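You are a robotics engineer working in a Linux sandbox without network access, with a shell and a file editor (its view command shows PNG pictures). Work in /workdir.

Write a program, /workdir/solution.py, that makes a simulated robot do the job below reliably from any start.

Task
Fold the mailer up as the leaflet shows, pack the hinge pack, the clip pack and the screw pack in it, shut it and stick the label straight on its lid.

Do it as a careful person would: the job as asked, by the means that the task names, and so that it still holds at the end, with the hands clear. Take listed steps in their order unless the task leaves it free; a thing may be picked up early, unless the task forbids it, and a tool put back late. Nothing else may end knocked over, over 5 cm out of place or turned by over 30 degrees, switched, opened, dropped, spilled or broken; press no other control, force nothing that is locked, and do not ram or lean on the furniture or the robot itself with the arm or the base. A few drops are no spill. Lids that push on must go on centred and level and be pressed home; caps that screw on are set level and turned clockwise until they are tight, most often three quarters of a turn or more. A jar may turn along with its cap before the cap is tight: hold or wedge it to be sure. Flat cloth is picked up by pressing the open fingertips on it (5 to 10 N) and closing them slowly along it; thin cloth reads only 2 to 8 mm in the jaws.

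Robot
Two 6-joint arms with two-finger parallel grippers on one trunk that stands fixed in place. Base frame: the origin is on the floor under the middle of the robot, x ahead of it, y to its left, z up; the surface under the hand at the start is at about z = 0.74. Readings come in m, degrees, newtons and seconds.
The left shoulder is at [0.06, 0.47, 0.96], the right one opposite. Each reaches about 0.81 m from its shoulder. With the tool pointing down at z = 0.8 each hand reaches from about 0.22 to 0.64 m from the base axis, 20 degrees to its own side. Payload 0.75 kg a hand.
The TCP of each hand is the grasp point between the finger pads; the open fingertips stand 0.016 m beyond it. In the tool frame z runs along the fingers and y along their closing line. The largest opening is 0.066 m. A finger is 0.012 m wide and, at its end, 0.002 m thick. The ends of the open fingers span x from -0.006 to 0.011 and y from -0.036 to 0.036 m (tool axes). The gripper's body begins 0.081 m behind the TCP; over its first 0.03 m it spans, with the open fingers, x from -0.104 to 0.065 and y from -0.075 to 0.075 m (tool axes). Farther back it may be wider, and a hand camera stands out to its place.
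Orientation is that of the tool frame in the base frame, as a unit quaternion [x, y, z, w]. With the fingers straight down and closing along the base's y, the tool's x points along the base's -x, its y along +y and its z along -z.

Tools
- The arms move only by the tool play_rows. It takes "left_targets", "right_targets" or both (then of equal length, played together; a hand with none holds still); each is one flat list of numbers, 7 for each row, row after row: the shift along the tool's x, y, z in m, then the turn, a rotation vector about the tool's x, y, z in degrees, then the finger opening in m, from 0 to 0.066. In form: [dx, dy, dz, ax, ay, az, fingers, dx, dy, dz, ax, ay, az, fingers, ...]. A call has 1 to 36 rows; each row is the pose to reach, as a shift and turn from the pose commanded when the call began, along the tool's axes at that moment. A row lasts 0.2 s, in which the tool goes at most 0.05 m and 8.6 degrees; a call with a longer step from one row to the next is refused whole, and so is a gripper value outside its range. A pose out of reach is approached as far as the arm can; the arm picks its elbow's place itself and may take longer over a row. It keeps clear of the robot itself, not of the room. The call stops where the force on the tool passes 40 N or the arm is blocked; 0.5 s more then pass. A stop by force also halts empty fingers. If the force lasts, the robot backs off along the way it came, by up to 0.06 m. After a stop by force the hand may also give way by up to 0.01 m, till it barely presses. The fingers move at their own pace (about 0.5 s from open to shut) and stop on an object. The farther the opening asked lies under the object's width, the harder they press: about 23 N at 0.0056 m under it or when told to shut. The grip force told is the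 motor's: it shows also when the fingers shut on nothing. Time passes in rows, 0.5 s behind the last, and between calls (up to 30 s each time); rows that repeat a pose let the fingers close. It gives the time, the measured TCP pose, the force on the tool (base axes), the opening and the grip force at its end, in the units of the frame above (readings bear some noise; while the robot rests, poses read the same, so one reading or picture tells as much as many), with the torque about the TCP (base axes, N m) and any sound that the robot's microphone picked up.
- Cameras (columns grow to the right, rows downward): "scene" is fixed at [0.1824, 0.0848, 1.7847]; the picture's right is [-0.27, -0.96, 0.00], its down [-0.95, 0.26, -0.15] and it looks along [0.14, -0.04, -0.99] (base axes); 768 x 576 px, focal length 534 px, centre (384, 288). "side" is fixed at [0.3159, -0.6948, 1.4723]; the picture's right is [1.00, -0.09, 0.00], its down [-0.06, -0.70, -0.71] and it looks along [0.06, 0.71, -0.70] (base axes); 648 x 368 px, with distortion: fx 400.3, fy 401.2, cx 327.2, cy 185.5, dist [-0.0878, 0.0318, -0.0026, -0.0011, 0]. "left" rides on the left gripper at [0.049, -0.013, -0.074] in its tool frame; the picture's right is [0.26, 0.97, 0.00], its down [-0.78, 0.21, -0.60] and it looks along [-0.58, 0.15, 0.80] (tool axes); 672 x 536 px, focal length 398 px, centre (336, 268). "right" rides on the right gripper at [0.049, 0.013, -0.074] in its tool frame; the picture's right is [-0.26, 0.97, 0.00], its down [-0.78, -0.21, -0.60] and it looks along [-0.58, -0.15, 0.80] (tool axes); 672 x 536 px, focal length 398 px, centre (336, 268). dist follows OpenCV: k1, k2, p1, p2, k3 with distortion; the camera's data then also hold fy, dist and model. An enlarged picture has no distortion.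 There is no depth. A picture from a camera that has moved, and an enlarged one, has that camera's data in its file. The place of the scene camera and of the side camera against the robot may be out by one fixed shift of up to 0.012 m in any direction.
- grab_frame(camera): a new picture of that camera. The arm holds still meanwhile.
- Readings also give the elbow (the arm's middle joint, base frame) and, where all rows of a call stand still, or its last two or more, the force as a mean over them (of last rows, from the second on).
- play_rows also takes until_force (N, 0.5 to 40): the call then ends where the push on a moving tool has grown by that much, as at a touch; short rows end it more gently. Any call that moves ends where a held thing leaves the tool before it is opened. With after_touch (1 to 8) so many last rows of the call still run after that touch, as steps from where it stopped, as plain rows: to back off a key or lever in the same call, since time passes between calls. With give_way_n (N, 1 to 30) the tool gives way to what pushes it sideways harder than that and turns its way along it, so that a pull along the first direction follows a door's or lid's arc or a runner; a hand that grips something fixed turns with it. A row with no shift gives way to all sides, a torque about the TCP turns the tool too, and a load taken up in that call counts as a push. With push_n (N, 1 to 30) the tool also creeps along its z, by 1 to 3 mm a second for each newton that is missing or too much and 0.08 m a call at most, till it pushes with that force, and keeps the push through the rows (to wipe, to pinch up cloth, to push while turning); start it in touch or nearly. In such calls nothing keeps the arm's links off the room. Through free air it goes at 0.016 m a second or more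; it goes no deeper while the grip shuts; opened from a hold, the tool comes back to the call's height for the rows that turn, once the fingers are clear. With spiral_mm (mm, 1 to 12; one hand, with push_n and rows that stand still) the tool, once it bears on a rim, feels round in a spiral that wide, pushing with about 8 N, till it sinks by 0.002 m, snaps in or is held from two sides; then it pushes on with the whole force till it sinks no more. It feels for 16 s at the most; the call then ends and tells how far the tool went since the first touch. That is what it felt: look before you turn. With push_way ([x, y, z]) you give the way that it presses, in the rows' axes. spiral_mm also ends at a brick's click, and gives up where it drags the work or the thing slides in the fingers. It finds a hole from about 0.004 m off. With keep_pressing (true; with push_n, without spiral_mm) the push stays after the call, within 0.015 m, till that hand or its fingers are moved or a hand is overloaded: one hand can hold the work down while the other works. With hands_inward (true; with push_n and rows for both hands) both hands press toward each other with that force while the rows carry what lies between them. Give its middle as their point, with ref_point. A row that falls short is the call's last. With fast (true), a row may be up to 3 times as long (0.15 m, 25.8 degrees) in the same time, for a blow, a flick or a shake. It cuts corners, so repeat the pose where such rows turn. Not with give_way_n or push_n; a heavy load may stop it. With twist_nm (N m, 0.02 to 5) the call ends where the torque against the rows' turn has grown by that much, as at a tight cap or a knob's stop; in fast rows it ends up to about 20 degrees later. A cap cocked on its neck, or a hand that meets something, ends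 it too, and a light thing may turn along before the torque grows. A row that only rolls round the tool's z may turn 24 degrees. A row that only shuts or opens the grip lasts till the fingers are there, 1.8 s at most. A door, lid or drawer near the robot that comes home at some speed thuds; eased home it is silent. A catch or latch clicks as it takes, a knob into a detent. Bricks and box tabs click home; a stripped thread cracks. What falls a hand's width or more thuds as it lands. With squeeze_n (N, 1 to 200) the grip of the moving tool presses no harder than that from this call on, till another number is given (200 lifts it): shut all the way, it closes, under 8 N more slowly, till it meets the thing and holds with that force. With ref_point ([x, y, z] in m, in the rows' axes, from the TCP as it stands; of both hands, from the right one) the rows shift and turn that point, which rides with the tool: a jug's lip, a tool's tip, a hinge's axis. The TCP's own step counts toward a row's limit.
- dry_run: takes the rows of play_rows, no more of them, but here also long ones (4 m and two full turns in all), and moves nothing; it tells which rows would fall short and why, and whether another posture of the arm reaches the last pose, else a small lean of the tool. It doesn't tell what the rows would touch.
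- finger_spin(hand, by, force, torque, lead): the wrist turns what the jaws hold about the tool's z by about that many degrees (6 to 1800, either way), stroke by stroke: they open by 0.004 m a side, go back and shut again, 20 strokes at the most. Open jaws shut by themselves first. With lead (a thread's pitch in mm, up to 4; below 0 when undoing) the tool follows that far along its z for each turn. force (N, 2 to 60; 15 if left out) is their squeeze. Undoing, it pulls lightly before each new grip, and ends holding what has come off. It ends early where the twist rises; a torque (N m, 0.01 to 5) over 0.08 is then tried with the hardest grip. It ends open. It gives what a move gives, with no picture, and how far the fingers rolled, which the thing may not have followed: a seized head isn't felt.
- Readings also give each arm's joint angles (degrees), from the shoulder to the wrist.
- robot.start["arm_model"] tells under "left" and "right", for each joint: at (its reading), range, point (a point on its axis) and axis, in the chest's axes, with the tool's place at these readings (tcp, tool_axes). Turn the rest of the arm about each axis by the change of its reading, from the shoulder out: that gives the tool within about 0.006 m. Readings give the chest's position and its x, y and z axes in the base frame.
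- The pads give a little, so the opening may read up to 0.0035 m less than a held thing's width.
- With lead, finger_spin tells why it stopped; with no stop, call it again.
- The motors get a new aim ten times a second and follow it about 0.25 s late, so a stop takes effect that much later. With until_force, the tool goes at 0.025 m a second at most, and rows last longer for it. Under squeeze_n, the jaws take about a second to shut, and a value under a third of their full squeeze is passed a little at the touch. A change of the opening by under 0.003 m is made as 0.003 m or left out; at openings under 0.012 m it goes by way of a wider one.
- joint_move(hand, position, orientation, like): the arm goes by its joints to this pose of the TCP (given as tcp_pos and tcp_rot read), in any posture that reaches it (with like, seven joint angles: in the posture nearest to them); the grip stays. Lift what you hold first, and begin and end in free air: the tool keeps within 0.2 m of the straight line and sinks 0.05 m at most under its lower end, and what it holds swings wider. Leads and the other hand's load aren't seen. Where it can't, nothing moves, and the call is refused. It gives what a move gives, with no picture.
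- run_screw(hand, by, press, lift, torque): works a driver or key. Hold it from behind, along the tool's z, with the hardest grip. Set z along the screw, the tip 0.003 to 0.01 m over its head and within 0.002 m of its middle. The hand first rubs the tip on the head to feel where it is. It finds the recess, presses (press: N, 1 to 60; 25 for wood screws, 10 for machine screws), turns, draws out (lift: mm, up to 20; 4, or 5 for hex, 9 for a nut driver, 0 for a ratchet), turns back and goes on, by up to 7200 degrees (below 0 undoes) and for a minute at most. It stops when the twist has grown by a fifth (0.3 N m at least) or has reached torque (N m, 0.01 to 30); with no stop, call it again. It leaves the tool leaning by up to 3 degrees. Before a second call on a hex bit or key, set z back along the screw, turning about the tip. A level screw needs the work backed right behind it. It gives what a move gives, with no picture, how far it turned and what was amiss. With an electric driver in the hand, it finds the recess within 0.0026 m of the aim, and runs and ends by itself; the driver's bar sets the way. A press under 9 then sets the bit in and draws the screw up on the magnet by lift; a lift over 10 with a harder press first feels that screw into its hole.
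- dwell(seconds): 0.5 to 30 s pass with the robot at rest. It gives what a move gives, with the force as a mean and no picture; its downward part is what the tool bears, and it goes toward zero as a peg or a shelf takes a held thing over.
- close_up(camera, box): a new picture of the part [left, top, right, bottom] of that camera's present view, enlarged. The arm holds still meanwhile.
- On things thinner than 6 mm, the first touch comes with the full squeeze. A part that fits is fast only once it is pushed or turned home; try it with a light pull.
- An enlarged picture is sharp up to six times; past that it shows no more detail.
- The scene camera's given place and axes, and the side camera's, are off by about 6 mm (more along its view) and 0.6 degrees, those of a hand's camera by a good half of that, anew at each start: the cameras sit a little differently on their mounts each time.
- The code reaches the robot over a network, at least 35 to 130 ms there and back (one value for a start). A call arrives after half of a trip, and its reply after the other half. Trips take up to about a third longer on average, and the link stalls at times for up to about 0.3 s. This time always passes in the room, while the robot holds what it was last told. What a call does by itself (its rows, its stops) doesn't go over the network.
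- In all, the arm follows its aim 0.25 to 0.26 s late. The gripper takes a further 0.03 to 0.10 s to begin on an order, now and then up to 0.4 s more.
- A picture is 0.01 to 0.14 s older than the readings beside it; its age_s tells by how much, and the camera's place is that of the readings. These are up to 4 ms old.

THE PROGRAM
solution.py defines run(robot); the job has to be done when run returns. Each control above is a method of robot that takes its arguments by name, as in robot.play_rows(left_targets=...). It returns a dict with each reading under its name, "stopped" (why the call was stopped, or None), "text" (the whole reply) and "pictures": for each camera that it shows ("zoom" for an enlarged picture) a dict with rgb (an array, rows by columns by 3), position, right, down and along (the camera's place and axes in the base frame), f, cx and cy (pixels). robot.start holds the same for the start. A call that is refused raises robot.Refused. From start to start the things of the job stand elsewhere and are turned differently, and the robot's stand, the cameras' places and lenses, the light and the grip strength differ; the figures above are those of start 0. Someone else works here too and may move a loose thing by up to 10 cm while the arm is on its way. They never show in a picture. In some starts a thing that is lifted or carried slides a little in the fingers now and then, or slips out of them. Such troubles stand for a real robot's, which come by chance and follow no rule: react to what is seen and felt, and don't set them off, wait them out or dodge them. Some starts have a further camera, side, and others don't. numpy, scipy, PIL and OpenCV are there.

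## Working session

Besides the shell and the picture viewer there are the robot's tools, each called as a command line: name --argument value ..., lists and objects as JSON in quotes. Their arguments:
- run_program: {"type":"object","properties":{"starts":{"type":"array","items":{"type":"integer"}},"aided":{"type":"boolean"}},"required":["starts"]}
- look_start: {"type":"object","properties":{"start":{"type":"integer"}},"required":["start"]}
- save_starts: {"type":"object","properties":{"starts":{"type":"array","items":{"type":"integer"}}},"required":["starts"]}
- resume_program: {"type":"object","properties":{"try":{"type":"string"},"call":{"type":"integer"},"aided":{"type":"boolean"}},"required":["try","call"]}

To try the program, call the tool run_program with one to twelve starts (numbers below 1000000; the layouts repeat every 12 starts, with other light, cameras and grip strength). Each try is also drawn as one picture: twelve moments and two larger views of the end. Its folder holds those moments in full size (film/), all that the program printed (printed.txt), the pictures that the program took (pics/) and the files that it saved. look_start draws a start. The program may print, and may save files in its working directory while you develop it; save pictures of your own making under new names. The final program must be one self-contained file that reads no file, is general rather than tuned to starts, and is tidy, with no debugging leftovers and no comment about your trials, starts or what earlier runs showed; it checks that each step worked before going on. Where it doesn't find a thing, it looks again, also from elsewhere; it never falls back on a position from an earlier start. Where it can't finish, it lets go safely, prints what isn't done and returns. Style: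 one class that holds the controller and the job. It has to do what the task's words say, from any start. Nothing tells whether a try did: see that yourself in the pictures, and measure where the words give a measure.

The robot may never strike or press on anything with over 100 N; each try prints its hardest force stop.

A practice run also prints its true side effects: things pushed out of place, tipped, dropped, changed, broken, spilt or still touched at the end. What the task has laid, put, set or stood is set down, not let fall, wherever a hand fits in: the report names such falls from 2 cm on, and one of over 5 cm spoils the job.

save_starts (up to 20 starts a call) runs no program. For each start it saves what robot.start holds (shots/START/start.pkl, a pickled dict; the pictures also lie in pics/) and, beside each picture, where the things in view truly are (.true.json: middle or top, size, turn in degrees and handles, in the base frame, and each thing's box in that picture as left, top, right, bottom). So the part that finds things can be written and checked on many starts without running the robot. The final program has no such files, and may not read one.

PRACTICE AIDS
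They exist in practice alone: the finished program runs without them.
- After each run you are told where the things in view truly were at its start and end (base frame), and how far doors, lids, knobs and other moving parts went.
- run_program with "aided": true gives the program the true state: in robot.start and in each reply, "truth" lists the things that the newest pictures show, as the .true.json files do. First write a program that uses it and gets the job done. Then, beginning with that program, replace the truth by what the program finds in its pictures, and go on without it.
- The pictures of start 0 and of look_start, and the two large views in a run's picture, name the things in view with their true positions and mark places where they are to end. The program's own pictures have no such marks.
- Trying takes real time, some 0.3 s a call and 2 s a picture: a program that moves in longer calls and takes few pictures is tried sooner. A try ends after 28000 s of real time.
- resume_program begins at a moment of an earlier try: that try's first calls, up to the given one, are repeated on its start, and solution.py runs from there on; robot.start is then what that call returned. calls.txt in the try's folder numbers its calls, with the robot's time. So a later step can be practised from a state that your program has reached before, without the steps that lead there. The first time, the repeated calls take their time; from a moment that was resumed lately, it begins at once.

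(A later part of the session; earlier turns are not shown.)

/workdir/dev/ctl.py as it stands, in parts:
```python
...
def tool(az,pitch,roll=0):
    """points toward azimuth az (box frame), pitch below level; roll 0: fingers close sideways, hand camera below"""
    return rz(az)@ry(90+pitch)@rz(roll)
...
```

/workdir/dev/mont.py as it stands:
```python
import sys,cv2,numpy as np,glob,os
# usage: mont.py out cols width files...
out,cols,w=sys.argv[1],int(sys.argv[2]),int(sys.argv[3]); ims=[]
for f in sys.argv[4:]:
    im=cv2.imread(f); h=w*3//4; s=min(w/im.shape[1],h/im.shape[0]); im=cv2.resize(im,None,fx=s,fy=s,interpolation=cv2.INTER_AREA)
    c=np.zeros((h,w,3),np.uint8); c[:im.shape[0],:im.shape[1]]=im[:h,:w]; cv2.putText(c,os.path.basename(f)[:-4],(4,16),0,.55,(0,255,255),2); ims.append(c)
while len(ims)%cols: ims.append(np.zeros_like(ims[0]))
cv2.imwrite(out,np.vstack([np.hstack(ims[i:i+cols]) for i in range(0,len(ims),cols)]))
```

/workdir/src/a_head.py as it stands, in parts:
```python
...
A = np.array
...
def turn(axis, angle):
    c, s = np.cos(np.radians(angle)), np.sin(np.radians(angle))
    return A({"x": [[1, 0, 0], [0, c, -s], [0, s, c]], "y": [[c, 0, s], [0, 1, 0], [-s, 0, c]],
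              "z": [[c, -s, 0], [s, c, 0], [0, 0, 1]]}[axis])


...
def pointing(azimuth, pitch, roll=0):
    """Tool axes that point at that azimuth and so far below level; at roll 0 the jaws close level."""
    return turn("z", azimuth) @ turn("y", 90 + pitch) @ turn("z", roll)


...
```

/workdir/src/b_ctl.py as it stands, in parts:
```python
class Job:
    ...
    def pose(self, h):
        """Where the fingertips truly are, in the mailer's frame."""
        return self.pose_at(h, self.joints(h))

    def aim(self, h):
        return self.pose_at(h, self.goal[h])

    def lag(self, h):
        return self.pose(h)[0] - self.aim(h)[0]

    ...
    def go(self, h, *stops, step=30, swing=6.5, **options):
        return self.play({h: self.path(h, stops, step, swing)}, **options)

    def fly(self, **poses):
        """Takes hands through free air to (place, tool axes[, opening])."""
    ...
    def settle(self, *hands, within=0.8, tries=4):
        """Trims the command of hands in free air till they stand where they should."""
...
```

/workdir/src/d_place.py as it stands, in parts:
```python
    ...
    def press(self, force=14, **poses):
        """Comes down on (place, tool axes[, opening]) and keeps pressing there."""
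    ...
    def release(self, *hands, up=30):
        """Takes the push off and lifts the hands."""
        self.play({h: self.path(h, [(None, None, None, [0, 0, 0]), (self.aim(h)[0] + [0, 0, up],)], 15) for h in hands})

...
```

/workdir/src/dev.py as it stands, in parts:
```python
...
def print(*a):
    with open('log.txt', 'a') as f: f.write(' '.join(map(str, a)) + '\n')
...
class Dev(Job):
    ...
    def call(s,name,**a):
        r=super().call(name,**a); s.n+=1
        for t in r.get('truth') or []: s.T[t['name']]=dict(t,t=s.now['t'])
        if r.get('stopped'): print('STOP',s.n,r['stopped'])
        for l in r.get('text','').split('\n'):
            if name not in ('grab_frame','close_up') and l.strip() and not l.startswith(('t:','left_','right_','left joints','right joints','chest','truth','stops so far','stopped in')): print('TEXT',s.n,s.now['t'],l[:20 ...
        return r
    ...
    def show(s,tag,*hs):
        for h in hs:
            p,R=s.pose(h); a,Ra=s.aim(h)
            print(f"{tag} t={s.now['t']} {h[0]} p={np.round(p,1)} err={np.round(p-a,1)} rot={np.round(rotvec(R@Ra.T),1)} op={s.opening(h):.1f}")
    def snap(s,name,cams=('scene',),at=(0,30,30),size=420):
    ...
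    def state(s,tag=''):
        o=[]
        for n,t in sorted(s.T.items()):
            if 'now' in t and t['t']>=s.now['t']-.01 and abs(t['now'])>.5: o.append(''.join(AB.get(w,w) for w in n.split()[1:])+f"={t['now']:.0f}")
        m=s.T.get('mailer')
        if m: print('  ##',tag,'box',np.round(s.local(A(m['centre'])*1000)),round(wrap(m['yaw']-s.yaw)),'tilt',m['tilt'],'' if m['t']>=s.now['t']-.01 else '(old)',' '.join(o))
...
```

```bash
cd /workdir && cat src/c_cal.py && cat dev/e4.py dev/geo.py dev/e7.py && cat b.sh lr.sh && ls dev runs | head -100
```

```text
    # ------------------------------------------------------------------ cameras and calibration
    def scene_view(self, middle=None, width=None):
        """A picture of the scene camera; with a middle (base frame), enlarged to that width there."""
        if middle is None:
            view = View(self.call("grab_frame", camera="scene")["pictures"]["scene"])
        else:
            size = A(self.scene.rgb.shape[1::-1])
            half = size / 2 * min(1, width * self.scene.f / norm(middle - self.scene.place) / size[0])
            at = np.clip(self.scene.pixel(middle), half, size - half)
            box = [int(v) for v in (*(at - half), *(at + half))]
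            view = View(self.call("close_up", camera="scene", box=box)["pictures"]["zoom"])
        view.told = view.place, view.axes
        view.place, view.axes = view.place + self.scene_fix[:3], rotation(self.scene_fix[3:]) @ view.axes
        return view

    def hand_view(self, h):
        view = View(self.call("grab_frame", camera=h)["pictures"][h])
        place, tool = self.reading(h)
        view.hand, view.joints = h, self.joints(h)
        view.seat = (view.place - place) @ tool, tool.T @ view.axes
        return self.seat(view)

    def seat(self, view, own=False):
        """Puts a hand camera where it truly is, in the base frame or in that of its own fingertips."""
        place, tool = (np.zeros(3), np.eye(3)) if own else self.true_pose(view.hand, view.joints)
        mount = self.mount[view.hand]
        view.place, view.axes = place + tool @ (view.seat[0] + mount[:3]), tool @ rotation(mount[3:]) @ view.seat[1]
        return view

    def plan_view(self, view, height, pitch=3.0):
        """The picture as a map of a level plane; gives it with the base coordinates of its pixels."""
        grid = np.stack([*np.meshgrid(np.arange(100, 800, pitch), np.arange(-600, 650, pitch), indexing="ij")], -1)
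        at = view.pixel(np.dstack([grid, np.full(grid.shape[:2], height)])).astype(np.float32) - 0.5
        return cv2.remap(view.soft, at[..., 0], at[..., 1], cv2.INTER_LINEAR), grid

    @staticmethod
    def cardness(rgb):
        """From 0 to 1: how much a colour looks like brown card."""
        r, g, b = np.moveaxis(rgb, -1, 0)
        warmth, hue = (r - b) / (r + b + 10), (g - b) / (np.maximum(r - b, 0) + 3)
        return np.clip((warmth - 0.07) / 0.08, 0, 1) * (warmth < 0.62) * (hue > 0.25) * (hue < 1.0)

    def seek_blank(self):
        """Finds the flat blank anywhere on the table; gives its frame as (x, y, yaw)."""
        colours, grid = self.plan_view(self.scene_view(), self.table + 3, 4.0)
        card = cv2.copyMakeBorder(self.cardness(colours).astype(np.float32) - 0.5, *[72] * 4, cv2.BORDER_CONSTANT, value=-0.5)
        best = (-1,)
        for yaw in range(0, 360, 3):
            shape = np.zeros((145, 145), np.uint8)
            corners = (OUTLINE @ turn("z", yaw)[:2, :2].T / 4 + 72)[:, ::-1]
            cv2.fillPoly(shape, [np.round(corners * 16).astype(np.int32)], 1, shift=4)
            pattern = 2.0 * shape - cv2.dilate(shape, np.ones((9, 9), np.uint8))
            _, score, _, (j, i) = cv2.minMaxLoc(cv2.matchTemplate(card, pattern.astype(np.float32), cv2.TM_CCORR))
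            best = max(best, (2 * score / abs(pattern).sum(), *grid[i, j], yaw))
        if best[0] < 0.55:
            raise Trouble("the blank is not to be seen")
        return A(best[1:])

    def blank_marks(self, view, frame, table, reach, hidden=None):
        """Edge points of the flat blank as a picture shows them: which, at what pixel, normal and weight."""
        axes = turn("z", frame[2])
        points, outward = EDGE @ axes.T + [frame[0], frame[1], table], EDGE_OUT @ axes.T
        brown = view.soft[..., 0] - view.soft[..., 2]
        at, normal, fall = view.edges(brown, points, np.cross([0, 0, 1], outward), outward, reach, hidden)
        good = (fall > 0.25 * np.percentile(brown, 85)) & ((points - view.place) @ view.axes[:, 2] > 20)
        good &= ~EDGE_SLOT | (reach <= 8)
        facing = ((view.place - points) * outward).sum(1) / norm(view.place - points) > 0.15
        return good, at[good], normal[good], np.where(facing, 0.3, 1.0)[good]

    @staticmethod
    def blank_misfit(view, frame, table, marks):
        good, at, normal, weight = marks
        points = EDGE[good] @ turn("z", frame[2]).T + [frame[0], frame[1], table]
        return weight * ((view.pixel(points) - at) * normal).sum(1)

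    def find_blank(self):
        """Sets the mailer's frame from the scene camera's view of the flat blank; gives that view."""
        frame = self.seek_blank()
        view = self.scene_view(A([*frame[:2], self.table]) + turn("z", frame[2]) @ [0, 50, 0], 660)
        for reach in (16, 8, 4, 3):
            marks = self.blank_marks(view, frame, self.table, reach)
            frame = least_squares(lambda x: self.blank_misfit(view, x, self.table, marks), frame,
                                  loss="cauchy", f_scale=reach / 6).x
        self.origin, self.yaw = A([*frame[:2], self.table]), wrap(frame[2])
        return view

    @staticmethod
    def finger_points(opening, back):
        """Corners of both fingers so far behind their ends: [finger, inner or outer, -x or +x side]."""
        half, thick, slope_in, slope_out, slope_low, slope_high = FINGER
        back = A(back, float)[:, None, None, None]
        x = A([-half, half]) + back * A([-slope_low, slope_high])
        y = A([-1, 1])[:, None, None] * (opening / 2 + A([[0], [thick]]) + back * A([[slope_in], [slope_out]]))
        return np.stack(np.broadcast_arrays(x, y, -back), -1)

    def finger_edges(self, opening):
        """Points, directions and outward ways of the fingers' outline as their own camera sees it."""
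        c = self.finger_points(opening, np.r_[0, np.linspace(3, 28, 12)])
        points, along, outward = [], [], []
        for k in (0, 1):
            for line, out in ((c[1:, k, 1, 1], c[1:, k, 1, 1] - c[1:, k, 0, 0]),
                              (c[1:, k, 0, 0], c[1:, k, 0, 0] - c[1:, k, 1, 1]),
                              (np.linspace(*c[0, k, 0], 12)[2:-2], A([[0, 1 - 2 * k, 1.0]] * 8))):
                points += [line]
                along += [np.gradient(line, axis=0)]
                outward += [0.1 * out]
        return map(np.vstack, (points, along, outward))

    def finger_mask(self, view, margin):
        """The part of a hand camera's picture that its open fingers hide."""
        mask = np.zeros(view.rgb.shape[:2], np.uint8)
        self.seat(view, own=True)
        corners = self.finger_points(66, [0, 55])
        for k in (0, 1):
            hull = cv2.convexHull(view.pixel(corners[:, k].reshape(-1, 3)).clip(-9999, 9999).astype(np.int32))
            cv2.fillConvexPoly(mask, hull, 1)
        self.seat(view)
        return cv2.dilate(mask, np.ones((2 * margin + 1,) * 2, np.uint8))

    def finger_marks(self, views, reach):
        view = self.seat(views[0], own=True)
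        dark = -np.mean([v.soft[..., 0] for v in views], 0)
        at, normal, fall = view.edges(dark, *self.finger_edges(66), reach)
        return at, normal * (fall > 8)[:, None]

    def finger_misfit(self, view, marks):
        points = next(self.finger_edges(66))
        return ((self.seat(view, own=True).pixel(points) - marks[0]) * marks[1]).sum(1)

    def survey(self):
        """Pictures of the blank by both hand cameras."""
        views = []
        for h in HANDS:
            for pose in SURVEY:
                place, tool = posed(h, pose[3:], *pose[:3])
                self.fly(**{h: (self.local([*HOME, TABLE] + turn("z", -90) @ place), turn("z", -90 - self.yaw) @ tool, 66)})
                self.call("dwell", seconds=0.5)
                views.append(self.hand_view(h))
            self.park(h)
        return views

    def fit_mount(self, views):
        """Fits a hand camera's place to the outline of its fingers; gives their edge marks."""
        h = views[0].hand

        def misfit(mount):
            self.mount[h] = mount
            return np.r_[self.finger_misfit(views[0], marks), mount / ARM_SPREAD[15:]]

        for reach in (30, 15, 6, 3):
            marks = self.finger_marks(views, reach)
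            self.mount[h] = least_squares(misfit, self.mount[h], loss="cauchy", f_scale=max(1, reach / 6)).x
        return self.finger_marks(views, 3)

    def calibrate(self, views):
        """Fits the errors of the arms, the camera mounts and the blank's frame to the hand cameras' pictures."""
        own = {h: [v for v in views if v.hand == h] for h in HANDS}
        fingers = {h: self.fit_mount(own[h]) for h in HANDS}
        hidden = {h: self.finger_mask(own[h][0], 7) for h in HANDS}
        spread = np.r_[12, 12, 1, 1.5, ARM_SPREAD, ARM_SPREAD]
        prior = np.r_[self.origin[:2], self.yaw, TABLE, np.zeros(42)]
        x = np.concatenate([prior[:4]] + [part[h] for h in HANDS for part in (self.zero, self.shift, self.wrist, self.mount)])

        def adopt(x):
            for h, errors in zip(HANDS, x[4:].reshape(2, -1)):
                self.zero[h], self.shift[h], self.wrist[h], self.mount[h] = np.split(errors, [6, 9, 15])

        def misfits(x):
            adopt(x)
            return ([3 * self.finger_misfit(own[h][0], fingers[h]) for h in HANDS]
                    + [self.blank_misfit(self.seat(v), x[:3], x[3], m) for v, m in zip(views, marks)])

        for reach in (60, 40, 24, 14, 8, 5, 4):
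            adopt(x)
            marks = [self.blank_marks(self.seat(v), x[:3], x[3], reach, hidden[v.hand]) for v in views]
            scale, leeway = max(reach / 5, 1), spread * (1 if reach < 20 else np.r_[[1] * 4, [*[1] * 6, *[0.2] * 9, *[1] * 6] * 2])
            for _ in range(4):
                error = np.concatenate(misfits(x))
                slope = A([(np.concatenate(misfits(x + 0.01 * e)) - error) / 0.01 for e in np.eye(len(x))]).T
                weight = 1 / (1 + (error / scale) ** 2) / (4 * scale) ** 2
                x = x - np.linalg.solve(slope.T * weight @ slope + np.diag(leeway ** -2.0),
                                        slope.T @ (weight * error) + (x - prior) / leeway ** 2)
        self.fit_error = [abs(e) for e in misfits(x)[2:]]
        self.table, self.origin, self.yaw = x[3], x[[0, 1, 3]], wrap(x[2])
        return all(sum((e < 2).sum() for e, v in zip(self.fit_error, views) if v.hand == h) > 400 for h in HANDS)

    def fix_scene(self, view):
        """Shifts and turns the scene camera so that it sees the blank where the hands do."""
        frame, (place, axes), x = [*self.origin[:2], self.yaw], view.told, self.scene_fix

        def misfit(x):
            view.place, view.axes = place + x[:3], rotation(x[3:]) @ axes
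            return np.r_[self.blank_misfit(view, frame, self.table, marks), 4 * x / [8, 8, 9, 0.5, 0.5, 0.5]]

        for reach in (45, 20, 8, 4, 3):
            marks = self.blank_marks(view, frame, self.table, reach)
            x = least_squares(misfit, x, loss="soft_l1", f_scale=max(1, reach / 6)).x
            misfit(x)
        self.scene_fix = x

def run(robot):
    c=Ctl(robot,OFF,SHIFT); c.setbox([.342,.010],-81)
    R=tool(180,70,90); g=24; c.jm('right',low((170,76,50),R,g),R); c.go('right',(None,None,g))
    c.jm('left',(-60,40,60),tool(20,55,0)); c.go('left',(None,None,0),((-60,70,15),)); c.settle('left')
    c.go('left',((-60,70,4),),(None,None,None,(0,0,-14)),step=4); c.show('press','left')
    pt=lambda a,r:low((95.5+r*np.cos(np.radians(a)),76,1.+r*np.sin(np.radians(a))),R,g)
    sn=lambda n:c.snap(n,('scene',),at=(110,76,20),size=.2)
    def sh(t):
        p,Q=c.pose('right'); p=p-(low((0,0,0),Q,g)); print(t,np.round(p,1),'r',round(np.hypot(p[0]-95.5,p[2]-1.5),1),np.round(A(c.last['right_wrist_force'])@c.B))
    c.go('right',(low((155,76,10),R,g),)); c.settle('right')
    for x,z in ((153,3),(153,1),(150,.5),(146,.5),(142,.5),(138,.5)):
        c.go('right',(low((x,76,z),R,g),),step=4); sh('push')
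    for a in (3,6,10,15,20,30,40,50): c.go('right',(pt(a,41),),step=3); sh(a)
    sn('crank')
    c.go('right',(pt(50,70),)); sn('rel'); robot.dwell(seconds=5); c.upd(robot.dwell(seconds=1)); sn('rel5')
    R=tool(180,35,90)
    c.go('right',(low((165,76,10),R,g),R,0)); g=0
    def face(a,r=36):
        a=np.radians(a); return A([95.5+r*np.cos(a)+3.5*np.sin(a),76,1.5+r*np.sin(a)-3.5*np.cos(a)])
    a0=10
    if c.T['mailer right back ear']['now']<8: return
    for top in (60,90,110,130):
        c.go('right',*[(face(a),) for a in range(a0,top+1,10)]); c.show('face','right'); sn(f'f{top}')
        c.go('right',*[(face(a),) for a in range(top,a0-1,-10)]); sn(f'r{top}')
exec(open('/workdir/dev/off.py').read())
HAND_HULL=HAND
from functools import lru_cache
def boxpts(x,y,z,d=7):
    g=[np.linspace(a,b,max(2,int(abs(b-a)/d)+1)) for a,b in (x,y,z)]
    P=np.stack(np.meshgrid(*g,indexing='ij'),-1); m=np.ones(P.shape[:3],bool); m[1:-1,1:-1,1:-1]=False
    return P[m]
BODY={'rail':boxpts((-35,20),(-76,76),(-97,-125)),'cam':boxpts((30,64),(-24,24),(-82,-112)),'d405':np.vstack([boxpts((-104,-60),(-22,22),(-97,-150)),boxpts((-115,-30),(-22,22),(-125,-160))]),
      'body':boxpts((-38,38),(-32,32),(-125,-250),10)}
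@lru_cache(None)
def cloud(op):
    c=Job.finger_points(op,np.r_[0,1.5,3:90:3]); c[...,1]=c[...,1].clip(-op/2-36,op/2+36); c[...,0]=c[...,0].clip(-32,20)
    P=[];L=[]
    for k,nm in ((0,'f-'),(1,'f+')):
        for u in (0,.25,.5,.75,1):
            for v in (0,.25,.5,.75,1):
                if u in (0,1) or v in (0,1):
                    p=(c[:,k,0,0]*(1-u)+c[:,k,1,0]*u)*(1-v)+(c[:,k,0,1]*(1-u)+c[:,k,1,1]*u)*v
                    P.append(p); L+=[f'{nm}{-z:.0f}' for z in p[:,2]]
    for n,p in BODY.items(): P.append(p); L+=[n]*len(p)
    return np.vstack(P),A(L)
def polydist(p,poly):
    a=poly; b=np.roll(poly,-1,0); d=b-a; ok=norm(d)>1e-6; a,d,b=a[ok],d[ok],b[ok]
    r=p[:,None]-a; t=((r*d).sum(-1)/(d*d).sum(-1)).clip(0,1); dist=norm(r-t[...,None]*d).min(1)
    cross=((a[:,1]>p[:,None,1])!=(b[:,1]>p[:,None,1]))&(p[:,None,0]<a[:,0]+d[:,0]*(p[:,None,1]-a[:,1])/(d[:,1]+1e-12))
    return np.where(cross.sum(1)%2==1,0,dist)
def nm(k): return k if isinstance(k,str) else k[0].replace(' ear','E')+'LR'[k[1]>0]
def clear(j,h,place,tool,op,folds,skip=6,other=None,lim=14):
    """clearances below lim; finger points within skip of the tip ignored"""
    P,L=cloud(round(op)); keep=-P[:,2]>=skip; L=L[keep]; P=P[keep]@tool.T+place; out={}
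    def note(n,d):
        i=d.argmin()
        if d[i]<lim: out[n]=(round(float(d[i]),1),str(L[i]))
    for k,(ax,sh,poly) in panels(folds).items():
        q=(P-sh)@ax; near=abs(q[:,2]-1.5)<lim+2
        if ax[2,2]>.9999 and abs(sh[2])<.01: continue
        d=np.full(len(P),99.)
        if near.any(): d[near]=np.hypot(polydist(q[near,:2],poly),q[near,2]-1.5)-1.5
        note(nm(k),d)
    note('table',P[:,2]+np.where(np.char.startswith(L,'f'),lim-1,-3))
    W=j.world(P)
    note('stand',np.hypot((W[:,0]-180).clip(0),(W[:,2]-833).clip(0)))
    note('leaflet',(615+(W[:,2]-740)*.45-W[:,0])*.9+(abs(W[:,1])-260).clip(0))
    note('feeder',np.hypot((W[:,1]+290).clip(0),(W[:,2]-818).clip(0)))
    if other is not None:
        Q=cloud(round(other[2]))[0]@other[1].T+other[0]; note('hand',cKDTree(Q).query(P)[0]-15)
    q=j.solve(h,A(place,float),tool)
    if q is None: out['REACH']=(-99,'')
    else:
        m=np.minimum(q-JOINT_MIN,JOINT_MAX-q); m[2]=q[2]-22; 
        if m.min()<8: out['joint']=(round(float(m.min()),1),int(m.argmin()))
        if abs(q[4])<15: out['sing']=(round(abs(q[4])),'')
    return out,q
def draw(j,hands,folds,eye=(300,-500,400),at=(0,20,50),f=900,size=(520,420)):
    eye=A(eye,float); z=A(at)-eye; z/=norm(z); x=np.cross(z,[0,1e-3,1]); x/=norm(x); R=np.c_[x,np.cross(z,x),z]
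    pr=lambda P:(lambda q:(q[:,:2]/q[:,2:]*f+A(size)/2,q[:,2]))((P-eye)@R)
    im=np.full((size[1],size[0],3),235,np.uint8); items=[]
    for k,(ax,sh,poly) in panels(folds).items():
        u,d=pr(np.c_[poly,np.full(len(poly),1.5)]@ax.T+sh); s=.6+.4*abs(ax[:,2]@[.3,-.5,.8])
        items.append((d.mean()+(1e3 if ax[2,2]>.999 else 0),u,(110*s,170*s,220*s)))
    for place,tool,op in hands:
        P,L=cloud(round(op)); G=A([l[:2] for l in L])
        for g in set(G):
            u,d=pr(P[G==g]@tool.T+place); items.append((d.mean(),cv2.convexHull(u.astype(np.float32))[:,0],(90,90,90) if g[0]=='f' else (170,150,150)))
    for d,u,c in sorted(items,key=lambda t:-t[0]):
        u=np.round(u).astype(np.int32); o=im.copy(); cv2.fillPoly(o,[u],c); im=cv2.addWeighted(o,.8,im,.2,0); cv2.polylines(im,[u],True,(0,0,0),1,cv2.LINE_AA)
    return im
def sheet(ims,cols=3,path='/workdir/tmp/a.png'):
    ims=ims+[ims[0]*0]*(-len(ims)%cols); cv2.imwrite(path,np.vstack([np.hstack(ims[i:i+cols]) for i in range(0,len(ims),cols)]))
J=Job(NoRobot(0)); J.origin=A([335,-20,740.]); J.yaw=-90.
def main(robot):
    j=Dev(robot); fb=j.find_blank; cal=j.calibrate; ps=j.plan_drag; k=[0]
    def f():
        v=fb(); print('blank',j.origin,round(j.yaw,1)); return v
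    def c(views):
        k[0]+=1; dump((views,j.origin,j.yaw,j.T),f'views{k[0]}.pkl'); ok=cal(views); j.state('cal')
        print(ok,j.table,[round(float(np.median(e)),2) for e in j.fit_error if len(e)]); return ok
    def p():
        P=ps(); l,r=P['left'][0],P['right'][0]; a=wrap(np.degrees(np.angle(complex(*(l[-1]-r[-1])[:2])/complex(*(l[0]-r[0])[:2]))))
        print('  plan',l[0],r[0],round(a),'->',j.world(l[-1]-turn('z',a)@l[0]).round(),round(wrap(j.yaw+a))); return P
    j.find_blank=f; j.calibrate=c; j.plan_drag=p
    j.get_ready(); del j.find_blank,j.calibrate,j.plan_drag; j.check('cal')
#!/bin/bash
cd /workdir; cat src/[a-y]_*.py src/dev.py $1 > solution.py; python3 -m py_compile solution.py; date +%T
#!/bin/bash
# last run: print, and montage of snaps.  usage: lr.sh cols width [glob]
cd /workdir; D=$(ls -d runs/* | sort -V | tail -1); date +%T; echo $D
cat $D/log.txt 2>/dev/null | tail -${N:-70}
if [ -n "$1" ]; then python3 dev/mont.py tmp/a.png $1 $2 $(cd $D; ls ${3:-s[0-9]*.png} | sed "s#^#$D/#"); fi
dev:
base.py
cal11.py
calan.py
calan2.py
calx.py
chk1.py
chk2.py
ctl.py
design_survey.py
dry.py
e1.py
e10.py
e11.py
e2.py
e3.py
e4.py
e5.py
e6.py
e7.py
e8.py
e9.py
fing.py
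fr.py
geo.py
kin.py
kp.py
mont.py
off.py
old_swivel.py
vis.py

runs:
002_start2
003_start0
004_start11
005_start11
006_start11
007_start11
008_start11
009_start11
010_start11
011_start2
011_start5
011_start7
012_start0
012_start2
012_start5
012_start7
013_start0
013_start2
013_start4
013_start5
014_start0
014_start5
015_start0
016_start0
016_start5
017_start0
017_start4
017_start5
018_start0
018_start4
019_start0
019_start11
019_start17
019_start4
020_start0
020_start17
021_start0
021_start5
022_start11
023_start0
023_start4
023_start5
023_start7
024_start0
024_start4
024_start5
024_start7
```

View /workdir/start0/pics/000_scene.png

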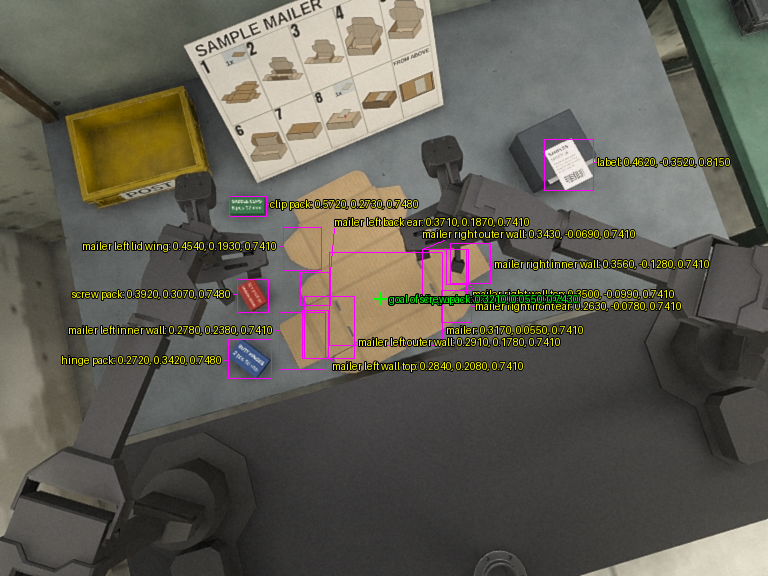

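```bash
cd /workdir && cat >> src/dev.py <<'EOF'
def lower(place,tool,g):
    y=tool[:,1]*np.sign(tool[2,1]); return A(place,float)+y*(g/2+2)
def _ang(s,tag=''):
    s.call('grab_frame',camera='scene'); s.state(tag)
Dev.ang=_ang
EOF
cat > dev/e12.py <<'EOF'
def main(robot):
    j=Dev(robot,load='/workdir/runs/024_start0/ck_cal.pkl')
    j.ang('start')
    R=pointing(180,70,90); g=24
    j.press(20,left=(A([0,25,3.]),pointing(40,78,40)))
    j.show('hold','left')
    j.fly(right=(lower((145,172,40),R,g),R,g)); j.go('right',(lower((142,172,8),R,g),),step=13); j.settle('right')
    def sh(t):
        p,Q=j.pose('right'); print(t,np.round(p-lower((0,0,0),Q,g),1))
    for x,z in ((141,3),(140,.5),(136,.5),(132,.5),(128,.5),(125,.5)):
        j.go('right',(lower((x,172,z),R,g),),step=4); sh('push')
    j.ang('pushed')
    for x,y,z in ((125,172,4),(125,172,8),(124,171.5,14),(123,170,22),(121,168,32),(118,163,45),(114,155,60),(110,146,72)):
        j.go('right',(lower((x,y,z),R,g),),step=3); sh('lift'); j.ang()
    j.snap('up',('scene','side','right'),at=(40,130,40))
    j.go('right',(lower((150,146,62),R,g),)); j.snap('rel',('scene','side'),at=(40,130,40))
EOF
./b.sh dev/e12.py
```

```text
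06:42:39
```

resume_program --try "024_start0" --call 121 --aided true

```text
start 0: the program ran to its end; ended at 169 s after 42 calls; force stops 0; side effects: pk mailer is still touched; picture: runs/025_start0/film.png
truly, at the start (base frame, m): mailer middle [0.317, 0.055, 0.741], turned -78.0 degrees; hinge pack middle [0.272, 0.342, 0.748], turned -142.0 degrees; mailer inside top [0.321, 0.055, 0.743], turned -78.0 degrees; clip pack middle [0.572, 0.273, 0.748], turned -105.0 degrees; screw pack middle [0.392, 0.307, 0.748], turned 17.0 degrees; label middle [0.462, -0.352, 0.815], turned -79.0 degrees; mailer right outer wall middle [0.343, -0.069, 0.741], turned to -0.0 degrees (shut 90.0, open 0.0); mailer right wall top middle [0.35, -0.099, 0.741], turned to 0.0 degrees (shut 90.0, open 0.0); mailer left back ear middle [0.371, 0.187, 0.741], turned to 0.0 degrees (shut 90.0, open 0.0); mailer right back ear middle [0.42, -0.045, 0.741], turned to 0.0 degrees (shut 90.0, open 0.0); mailer left lid wing middle [0.454, 0.193, 0.741], turned to 0.0 degrees (shut 90.0, open 0.0); mailer right inner wall middle [0.356, -0.128, 0.741], turned to 0.0 degrees (shut 90.0, open 0.0); mailer right front ear middle [0.263, -0.078, 0.741], turned to -0.0 degrees (shut 90.0, open 0.0); mailer left inner wall middle [0.278, 0.238, 0.741], turned to 0.0 degrees (shut 90.0, open 0.0); mailer left wall top middle [0.284, 0.208, 0.741], turned to 0.0 degrees (shut 90.0, open 0.0); mailer left outer wall middle [0.291, 0.178, 0.741], turned to -0.0 degrees (shut 90.0, open 0.0)
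truly, at the end (base frame, m): mailer middle [0.335, -0.013, 0.741], turned -88.0 degrees; hinge pack middle [0.272, 0.342, 0.748], turned -142.0 degrees; mailer inside top [0.339, -0.013, 0.743], turned -88.0 degrees; clip pack middle [0.572, 0.273, 0.748], turned -105.0 degrees; screw pack middle [0.392, 0.307, 0.748], turned 17.0 degrees; label middle [0.462, -0.352, 0.815], turned -79.0 degrees; mailer back wall middle [0.416, -0.011, 0.741], turned to -0.0 degrees (shut 90.0, open 0.0); mailer right lid wing middle [0.5, -0.115, 0.742], turned to 0.7 degrees (shut 90.0, open 0.0); mailer front wall middle [0.253, -0.016, 0.742], turned to 0.1 degrees (shut 90.0, open 0.0); mailer right back ear middle [0.419, -0.129, 0.742], turned to 0.0 degrees (shut 90.0, open 0.0); mailer right outer wall middle [0.339, -0.139, 0.742], turned to 0.0 degrees (shut 90.0, open 0.0); mailer left outer wall middle [0.33, 0.113, 0.742], turned to 0.1 degrees (shut 90.0, open 0.0); mailer left back ear middle [0.411, 0.108, 0.742], turned to 0.1 degrees (shut 90.0, open 0.0); mailer lid middle [0.496, -0.008, 0.742], turned to 0.0 degrees (shut 90.0, open 0.0); mailer right front ear middle [0.258, -0.134, 0.742], turned to 0.0 degrees (shut 90.0, open 0.0); mailer left front ear middle [0.251, 0.102, 0.742], turned to 0.0 degrees (shut 90.0, open 0.0)
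truly, parts that move: mailer right outer wall turns from 90 (shut) to 0 (open) degrees: -0 at the start, -0 to 0.1 on the way, 0 at the end; mailer right wall top turns from 90 (shut) to 0 (open) degrees: 0 at the start, 0 to 0 on the way, -0 at the end; mailer left back ear turns from 90 (shut) to 0 (open) degrees: 0 at the start, 0 to 0.1 on the way, 0.1 at the end; mailer right back ear turns from 90 (shut) to 0 (open) degrees: 0 at the start, 0 to 0 on the way, 0 at the end; mailer left lid wing turns from 90 (shut) to 0 (open) degrees: 0 at the start, 0 to 0.1 on the way, 0.1 at the end; mailer right inner wall turns from 90 (shut) to 0 (open) degrees: 0 at the start, 0 to 0 on the way, -0 at the end; mailer right front ear turns from 90 (shut) to 0 (open) degrees: -0 at the start, -0 to -0 on the way, 0 at the end; mailer left inner wall turns from 90 (shut) to 0 (open) degrees: 0 at the start, 0 to 0 on the way, -0 at the end
```

```bash
cd /workdir && ./lr.sh 3 500
```

```text
06:45:14
runs/025_start0
  ## start box [ 3. -8.  2.] -1 tilt 0  
hold t=143.9 l p=[ 0.4 25.7  2.5] err=[ 0.4  0.7 -0.5] rot=[ 0.5  0.1 -0.6] op=0.0
push [141.5 173.7   2.5]
push [139.2 172.7  -0.3]
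push [138.  173.2  -1. ]
push [137.9 174.4  -1. ]
push [137.7 175.7  -1.5]
push [136.6 176.4  -1.4]
  ## pushed box [ 3. -8.  1.] 0 tilt 0  
lift [135.2 176.8   0.4]
  ##  box [ 2. -8.  1.] 0 tilt 0  Rlidwing=2
lift [122.2 173.5  10.3]
  ##  box [ 2. -8.  1.] 0 tilt 0  Rlidwing=1
lift [122.1 173.3  16.2]
  ##  box [ 2. -8.  1.] 0 tilt 0  Rlidwing=1
lift [123.1 170.6  22.7]
  ##  box [ 2. -8.  1.] 0 tilt 0  Rlidwing=1
lift [121.2 168.3  32.1]
  ##  box [ 2. -8.  1.] 0 tilt 0  Rlidwing=1
lift [117.3 163.5  44.3]
  ##  box [ 2. -8.  1.] 0 tilt 0  Rlidwing=1
lift [114.1 155.5  60.8]
  ##  box [ 2. -8.  1.] 0 tilt 0  Rlidwing=1
lift [110.1 146.7  72.2]
  ##  box [ 2. -8.  1.] 0 tilt 0  Rlidwing=1
  ## up box [ 2. -8.  1.] 0 tilt 0  Rlidwing=1
  ## rel box [ 2. -8.  1.] 0 tilt 0  Rlidwing=1
```

```bash
cd /workdir && cat > dev/e12.py <<'EOF'
def pad(place,tool,g):
    y=tool[:,1]*np.sign(tool[2,1]); return A(place,float)+y*g/2
def trial(j,h,edge,az,pitch,roll,F,down,tag,top=14,keep=False):
    R=pointing(az,pitch,roll); g=66; u=turn('z',az)@[1,0,0.]; edge=A(edge,float); Z=A([0,0,1.]); off=pad((0,0,0),R,g)
    log=[]
    def sh():
        p,Q=j.pose(h); p=p-pad((0,0,0),Q,g)-edge; log.append(f'({p@u:.1f} {p@np.cross(Z,u):.0f} {p[2]:.1f})')
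    j.fly(**{h:(edge-7*u+30*Z+off,R,g)}); j.go(h,(edge-7*u+6*Z+off,),step=13); j.settle(h); sh()
    j.go(h,(edge-6*u+off,None,None,-down*Z),step=3); sh()
    j.go(h,(edge+2*u+off,None,None,-down*Z+F*u),step=2); sh()
    j.go(h,(edge+3*u+off,None,None,F*u),step=2); sh()
    for z in (5,10,top):
        j.go(h,(edge+3*u+z*Z+off,),step=2); sh()
    print(tag,pitch,F,down,' '.join(log)); j.ang()
    if not keep: j.go(h,(None,None,None,0*Z),(edge-10*u+10*Z+off,),(edge-10*u+30*Z+off,))
def main(robot):
    j=Dev(robot,load='/workdir/runs/024_start0/ck_cal.pkl')
    j.press(20,left=(A([0,25,3.]),pointing(40,78,40)))
    for pitch,F,down in ((83,5,2),(83,3,1),(77,5,2),(83,7,3)):
        trial(j,'right',(132.7,172,0),180,pitch,90,F,down,'wing')
    for pitch,F,down in ((83,5,2),(83,3,1)):
        trial(j,'right',(145,76,0),180,pitch,90,F,down,'bear')
        trial(j,'right',(145,-76,0),180,pitch,90,F,down,'fear')
    trial(j,'right',(212.7,0,0),180,83,90,5,2,'side')
    trial(j,'right',(132.7,172,0),180,83,90,5,2,'wing',keep=True)
    R=pointing(180,83,90); g=66
    for x,y,z,F in ((128,170,22,5),(127,168,32,4),(124,163,45,3),(120,155,60,2),(116,146,72,1)):
        j.go('right',(pad((x,y,z),R,g),None,None,(-F,0,0)),step=3); print(np.round(j.pose('right')[0]-pad((0,0,0),R,g),1)); j.ang()
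    j.snap('up',('scene','side','right'),at=(40,130,40))
    j.go('right',(pad((160,146,62),R,g),None,None,(0,0,0))); j.snap('rel',('scene','side'),at=(40,130,40))
EOF
./b.sh dev/e12.py
```

```text
06:46:30
```

resume_program --try "024_start0" --call 121 --aided true

```text
start 0: the program ran to its end; ended at 227 s after 78 calls; force stops 0; side effects: none; picture: runs/026_start0/film.png
truly, at the start (base frame, m): mailer middle [0.317, 0.055, 0.741], turned -78.0 degrees; hinge pack middle [0.272, 0.342, 0.748], turned -142.0 degrees; mailer inside top [0.321, 0.055, 0.743], turned -78.0 degrees; clip pack middle [0.572, 0.273, 0.748], turned -105.0 degrees; screw pack middle [0.392, 0.307, 0.748], turned 17.0 degrees; label middle [0.462, -0.352, 0.815], turned -79.0 degrees; mailer right outer wall middle [0.343, -0.069, 0.741], turned to -0.0 degrees (shut 90.0, open 0.0); mailer right wall top middle [0.35, -0.099, 0.741], turned to 0.0 degrees (shut 90.0, open 0.0); mailer left back ear middle [0.371, 0.187, 0.741], turned to 0.0 degrees (shut 90.0, open 0.0); mailer right back ear middle [0.42, -0.045, 0.741], turned to 0.0 degrees (shut 90.0, open 0.0); mailer left lid wing middle [0.454, 0.193, 0.741], turned to 0.0 degrees (shut 90.0, open 0.0); mailer right inner wall middle [0.356, -0.128, 0.741], turned to 0.0 degrees (shut 90.0, open 0.0); mailer right front ear middle [0.263, -0.078, 0.741], turned to -0.0 degrees (shut 90.0, open 0.0); mailer left inner wall middle [0.278, 0.238, 0.741], turned to 0.0 degrees (shut 90.0, open 0.0); mailer left wall top middle [0.284, 0.208, 0.741], turned to 0.0 degrees (shut 90.0, open 0.0); mailer left outer wall middle [0.291, 0.178, 0.741], turned to -0.0 degrees (shut 90.0, open 0.0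)
truly, at the end (base frame, m): mailer middle [0.299, -0.034, 0.741], turned -80.0 degrees; hinge pack middle [0.272, 0.342, 0.748], turned -142.0 degrees; mailer inside top [0.303, -0.034, 0.743], turned -80.0 degrees; clip pack middle [0.572, 0.273, 0.748], turned -105.0 degrees; screw pack middle [0.392, 0.307, 0.748], turned 17.0 degrees; label middle [0.462, -0.352, 0.815], turned -79.0 degrees; mailer right outer wall middle [0.321, -0.158, 0.742], turned to 0.1 degrees (shut 90.0, open 0.0); mailer right wall top middle [0.327, -0.189, 0.742], turned to 0.1 degrees (shut 90.0, open 0.0); mailer back wall middle [0.379, -0.02, 0.742], turned to 0.0 degrees (shut 90.0, open 0.0); mailer right inner wall middle [0.333, -0.219, 0.742], turned to 0.1 degrees (shut 90.0, open 0.0); mailer right back ear middle [0.399, -0.136, 0.742], turned to 0.1 degrees (shut 90.0, open 0.0); mailer right front ear middle [0.241, -0.166, 0.742], turned to 0.0 degrees (shut 90.0, open 0.0); mailer front wall middle [0.219, -0.049, 0.742], turned to 0.1 degrees (shut 90.0, open 0.0); mailer left outer wall middle [0.276, 0.089, 0.742], turned to 0.1 degrees (shut 90.0, open 0.0); mailer left back ear middle [0.356, 0.097, 0.742], turned to 0.1 degrees (shut 90.0, open 0.0); mailer lid middle [0.457, -0.005, 0.742], turned to -0.0 degrees (shut 90.0, open 0.0)
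truly, parts that move: mailer right outer wall turns from 90 (shut) to 0 (open) degrees: -0 at the start, -0 to 0.1 on the way, 0.1 at the end; mailer right wall top turns from 90 (shut) to 0 (open) degrees: 0 at the start, 0 to 0.1 on the way, 0.1 at the end; mailer left back ear turns from 90 (shut) to 0 (open) degrees: 0 at the start, 0 to 0.1 on the way, 0.1 at the end; mailer right back ear turns from 90 (shut) to 0 (open) degrees: 0 at the start, 0 to 0.1 on the way, 0.1 at the end; mailer left lid wing turns from 90 (shut) to 0 (open) degrees: 0 at the start, 0 to 0 on the way, 0 at the end; mailer right inner wall turns from 90 (shut) to 0 (open) degrees: 0 at the start, 0 to 0.1 on the way, 0.1 at the end; mailer right front ear turns from 90 (shut) to 0 (open) degrees: -0 at the start, -0 to -0 on the way, 0 at the end; mailer left inner wall turns from 90 (shut) to 0 (open) degrees: 0 at the start, 0 to 0 on the way, -0 at the end
```

```bash
cd /workdir && ./lr.sh 3 500
```

```text
06:48:38
runs/026_start0
PLAY FAILED 136 ['right']
wing 83 5 2 (-6.2 1 5.1) (-6.5 1 -0.7) (3.5 -1 -0.5) (6.3 -1 -0.6) (53.5 27 11.1) (5.4 -12 33.4) (2.8 -10 34.2)
  ##  box [ 1. -9.  1.] 3 tilt 0  
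wing 83 3 1 (-7.3 1 4.8) (-6.4 0 -0.6) (10.3 5 -0.5) (10.4 5 -0.4) (12.0 5 4.2) (13.0 4 9.5) (30.6 15 16.4)
  ##  box [ 1. -9.  1.] 4 tilt 0  
wing 77 5 2 (-7.8 -0 4.3) (-7.7 -0 -0.8) (13.2 8 -0.6) (15.9 8 -0.4) (16.5 7 4.1) (18.0 7 9.9) (19.4 7 14.5)
  ##  box [ 0. -8.  1.] 5 tilt 0  Rlidwing=18
PLAY FAILED 179 ['right']
PLAY FAILED 180 ['right']
wing 83 7 3 (-5.5 1 6.6) (-6.9 2 -0.8) (24.7 14 -0.6) (28.9 15 0.2) (35.1 14 10.9) (39.8 12 33.7) (6.8 -8 34.4)
  ##  box [ 0. -6.  1.] 9 tilt 0  Rlidwing=32
bear 83 5 2 (-6.2 0 5.5) (-5.8 0 2.5) (15.6 5 2.7) (25.4 12 2.6) (32.2 18 6.8) (32.7 18 11.5) (32.2 18 11.6)
  ##  box [ 0. -6.  1.] 9 tilt 0  Rlidwing=32
STOP 199 stopped in row 4 (right hand): the arm was blocked (hand on the other arm); the commanded pose is now the measured one
PLAY FAILED 199 ['right']
Traceback (most recent call last):
  File "solution.py", line 775, in run
    try: main(robot)
         ~~~~^^^^^^^
  File "solution.py", line 804, in main
    trial(j,'right',(145,-76,0),180,pitch,90,F,down,'fear')
    ~~~~~^^^^^^^^^^^^^^^^^^^^^^^^^^^^^^^^^^^^^^^^^^^^^^^^^^
  File "solution.py", line 789, in trial
    j.fly(**{h:(edge-7*u+30*Z+off,R,g)}); j.go(h,(edge-7*u+6*Z+off,),step=13); j.settle(h); sh()
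    ~~~~~^^^^^^^^^^^^^^^^^^^^^^^^^^^^^^^
  File "solution.py", line 398, in fly
    raise Trouble("a hand met something on its way")
<run_path>.Trouble: a hand met something on its way
ls: cannot access 's[0-9]*.png': No such file or directory
Traceback (most recent call last):
  File "/workdir/dev/mont.py", line 8, in <module>
    cv2.imwrite(out,np.vstack([np.hstack(ims[i:i+cols]) for i in range(0,len(ims),cols)]))
                    ~~~~~~~~~^^^^^^^^^^^^^^^^^^^^^^^^^^^^^^^^^^^^^^^^^^^^^^^^^^^^^^^^^^^^
ValueError: need at least one array to concatenate
```

```bash
cd /workdir && cat > dev/e12.py <<'EOF'
def pad(place,tool,g):
    y=tool[:,1]*np.sign(tool[2,1]); return A(place,float)+y*g/2
def trial(j,h,edge,az,pitch,roll,F,down,tag,name,r,g=66,zs=(2,4,7,10,14)):
    R=pointing(az,pitch,roll); u=turn('z',az)@[1,0,0.]; edge=A(edge,float); Z=A([0,0,1.]); off=pad((0,0,0),R,g)
    log=[]
    def sh(a=False):
        p,Q=j.pose(h); p=p-pad((0,0,0),Q,g)-edge; s=''
        if a:
            j.call('grab_frame',camera='scene'); s=f' e{r*np.sin(np.radians(j.T[name]["now"])):.1f}'
        log.append(f'({p@u:.1f} {p@np.cross(Z,u):.0f} {p[2]:.1f}{s})')
    j.fly(**{h:(edge-7*u+30*Z+off,R,g)}); j.go(h,(edge-7*u+6*Z+off,),step=13); j.settle(h); sh()
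    j.go(h,(edge-6*u+off,None,None,-down*Z),step=3); sh()
    j.go(h,*[(edge-6*u*(1-k)+off,None,None,-down*Z+F*u*k) for k in (.25,.5,.75,1)]); sh()
    j.go(h,(None,None,None,F*u),step=2); sh()
    for z in zs:
        if not j.go(h,(edge+(r-np.sqrt(r*r-z*z))*u+z*Z+off,),step=1.5): break
        sh(True)
        if j.lag(h)@u>8: break
    print(tag,pitch,F,down,' '.join(log)); j.state()
    j.go(h,(None,None,None,0*Z),(j.aim(h)[0]-15*u,),(j.aim(h)[0]-15*u+20*Z,))
def main(robot):
    j=Dev(robot,load='/workdir/runs/024_start0/ck_cal.pkl')
    j.press(20,left=(A([-65,172,3.]),pointing(20,74,20)))
    for pitch,F,down in ((83,2,1),(83,4,1),(70,2,1),(70,4,1)):
        trial(j,'right',(132.7,172,0),180,pitch,90,F,down,'wing','mailer right lid wing',45)
    j.release('left'); j.press(20,left=(A([-50,76,3.]),pointing(20,74,20)))
    for pitch,F,down in ((83,2,1),(83,4,1),(70,2,1),(70,4,1)):
        trial(j,'right',(145,76,0),180,pitch,90,F,down,'ear','mailer right back ear',49.5)
EOF
./b.sh dev/e12.py
```

```text
06:49:26
```

resume_program --try "024_start0" --call 121 --aided true

```text
start 0: the program ran to its end; ended at 275 s after 167 calls; force stops 0; side effects: pk mailer back is still touched; picture: runs/027_start0/film.png
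truly, at the start (base frame, m): mailer middle [0.317, 0.055, 0.741], turned -78.0 degrees; hinge pack middle [0.272, 0.342, 0.748], turned -142.0 degrees; mailer inside top [0.321, 0.055, 0.743], turned -78.0 degrees; clip pack middle [0.572, 0.273, 0.748], turned -105.0 degrees; screw pack middle [0.392, 0.307, 0.748], turned 17.0 degrees; label middle [0.462, -0.352, 0.815], turned -79.0 degrees; mailer right outer wall middle [0.343, -0.069, 0.741], turned to -0.0 degrees (shut 90.0, open 0.0); mailer right wall top middle [0.35, -0.099, 0.741], turned to 0.0 degrees (shut 90.0, open 0.0); mailer left back ear middle [0.371, 0.187, 0.741], turned to 0.0 degrees (shut 90.0, open 0.0); mailer right back ear middle [0.42, -0.045, 0.741], turned to 0.0 degrees (shut 90.0, open 0.0); mailer left lid wing middle [0.454, 0.193, 0.741], turned to 0.0 degrees (shut 90.0, open 0.0); mailer right inner wall middle [0.356, -0.128, 0.741], turned to 0.0 degrees (shut 90.0, open 0.0); mailer right front ear middle [0.263, -0.078, 0.741], turned to -0.0 degrees (shut 90.0, open 0.0); mailer left inner wall middle [0.278, 0.238, 0.741], turned to 0.0 degrees (shut 90.0, open 0.0); mailer left wall top middle [0.284, 0.208, 0.741], turned to 0.0 degrees (shut 90.0, open 0.0); mailer left outer wall middle [0.291, 0.178, 0.741], turned to -0.0 degrees (shut 90.0, open 0.0)
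truly, at the end (base frame, m): mailer middle [0.339, -0.011, 0.742], turned -87.0 degrees; hinge pack middle [0.272, 0.342, 0.748], turned -142.0 degrees; mailer inside top [0.343, -0.011, 0.743], turned -87.0 degrees; clip pack middle [0.572, 0.273, 0.748], turned -105.0 degrees; screw pack middle [0.392, 0.307, 0.748], turned 17.0 degrees; label middle [0.462, -0.352, 0.815], turned -79.0 degrees; mailer back wall middle [0.421, -0.007, 0.741], turned to 0.0 degrees (shut 90.0, open 0.0); mailer right back ear middle [0.425, -0.125, 0.742], turned to 0.4 degrees (shut 90.0, open 0.0); mailer left back ear middle [0.414, 0.111, 0.742], turned to 0.1 degrees (shut 90.0, open 0.0); mailer right outer wall middle [0.346, -0.137, 0.742], turned to 0.0 degrees (shut 90.0, open 0.0); mailer right wall top middle [0.347, -0.168, 0.742], turned to -0.0 degrees (shut 90.0, open 0.0); mailer left outer wall middle [0.333, 0.115, 0.742], turned to 0.0 degrees (shut 90.0, open 0.0); mailer right lid wing middle [0.507, -0.109, 0.746], turned to 12.1 degrees (shut 90.0, open 0.0); mailer lid middle [0.501, -0.003, 0.741], turned to 0.0 degrees (shut 90.0, open 0.0); mailer left lid wing middle [0.496, 0.104, 0.742], turned to 0.1 degrees (shut 90.0, open 0.0); mailer right inner wall middle [0.349, -0.198, 0.742], turned to -0.0 degrees (shut 90.0, open 0.0)
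truly, parts that move: mailer right outer wall turns from 90 (shut) to 0 (open) degrees: -0 at the start, -0 to 0.1 on the way, 0 at the end; mailer right wall top turns from 90 (shut) to 0 (open) degrees: 0 at the start, 0 to 0 on the way, -0 at the end; mailer left back ear turns from 90 (shut) to 0 (open) degrees: 0 at the start, 0 to 0.1 on the way, 0.1 at the end; mailer right back ear turns from 90 (shut) to 0 (open) degrees: 0 at the start, 0 to 14.7 on the way, 0.4 at the end; mailer left lid wing turns from 90 (shut) to 0 (open) degrees: 0 at the start, 0 to 0.1 on the way, 0.1 at the end; mailer right inner wall turns from 90 (shut) to 0 (open) degrees: 0 at the start, 0 to 0 on the way, -0 at the end; mailer right front ear turns from 90 (shut) to 0 (open) degrees: -0 at the start, -0 to -0 on the way, 0 at the end; mailer left inner wall turns from 90 (shut) to 0 (open) degrees: 0 at the start, 0 to 0 on the way, -0 at the end
```

```bash
cd /workdir && ./lr.sh
```

```text
06:52:56
runs/027_start0
wing 83 2 1 (-7.7 2 5.0) (-6.5 1 -0.7) (-3.2 1 -0.5) (-2.9 1 -0.5) (-2.4 0 -0.5 e0.7) (-2.6 0 1.2 e2.3) (-2.2 0 3.8 e4.9) (-1.7 0 6.6 e7.6) (-1.0 -0 10.5 e11.5)
  ##  box [ 3. -8.  2.] -1 tilt 0  Rlidwing=15
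wing 83 4 1 (-6.2 -0 5.5) (-6.0 -1 -0.8) (-1.4 1 -0.7) (-1.0 1 -0.7) (-0.2 1 0.9 e2.0) (-0.2 1 2.2 e3.1) (1.3 -0 7.0 e8.0) (1.8 -1 9.3 e10.1) (3.0 -1 13.6 e14.6)
  ##  box [ 1. -7.  2.] 0 tilt 0  Rlidwing=19
wing 70 2 1 (-6.5 -0 7.4) (-7.4 -1 -0.5) (1.8 3 -1.0) (1.8 3 -0.9) (1.9 2 -0.5 e3.5) (2.1 2 1.2 e5.1) (2.6 2 6.6 e10.1) (3.5 2 9.2 e13.0) (4.6 2 13.2 e16.6)
  ##  box [ 1. -6.  2.] 0 tilt 0  Rlidwing=22
wing 70 4 1 (-6.7 -0 5.6) (-5.0 -3 0.4) (2.5 3 -0.6) (2.8 3 -0.6) (3.4 2 1.3 e6.4) (3.9 2 2.8 e7.7) (4.3 1 5.9 e10.8) (5.7 1 10.6 e15.4) (7.2 2 15.4 e20.4)
  ##  box [ 1. -5.  2.] 1 tilt 0  Rlidwing=27
ear 83 2 1 (-7.1 0 6.7) (-7.3 -0 -0.1) (-0.8 1 -0.2) (-0.6 1 -0.2) (-0.7 1 0.7 e1.2) (-0.6 1 0.9 e1.5) (-0.6 1 3.6 e4.0) (-0.0 1 6.9 e7.4) (0.9 1 11.4 e12.1)
  ##  box [ 2. -4.  2.] 1 tilt 0  Rbe=14 Rlidwing=12
ear 83 4 1 (-8.1 0 6.1) (-7.9 -0 -0.1) (-0.3 2 -0.2) (-0.3 2 -0.2) (-0.2 2 -0.3 e0.3) (-0.0 3 1.0 e1.6) (-0.1 2 3.2 e3.7) (1.3 2 6.6 e7.2) (1.9 2 11.8 e12.4)
  ##  box [ 1. -4.  2.] 1 tilt 0  Rbe=14 Rlidwing=12
ear 70 2 1 (-6.5 2 5.4) (-6.3 2 -0.5) (0.6 2 -0.4) (0.8 2 -0.4) (0.9 2 0.1 e1.0) (1.2 2 2.4 e3.0) (1.5 2 5.4 e6.2) (1.8 2 8.0 e8.7) (2.4 2 11.0 e11.7)
  ##  box [ 1. -4.  2.] 1 tilt 0  Rbe=14 Rlidwing=12
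ear 70 4 1 (-6.6 -0 5.3) (-7.7 1 -0.3) (1.1 4 -0.4) (1.3 4 -0.5) (1.4 4 -0.6 e0.2) (1.4 4 0.5 e1.1) (1.8 4 3.2 e3.9) (2.4 4 7.2 e7.8) (3.2 4 12.0 e12.6)
  ##  box [ 0. -4.  2.] 1 tilt 0  Rbe=15 Rlidwing=12
```

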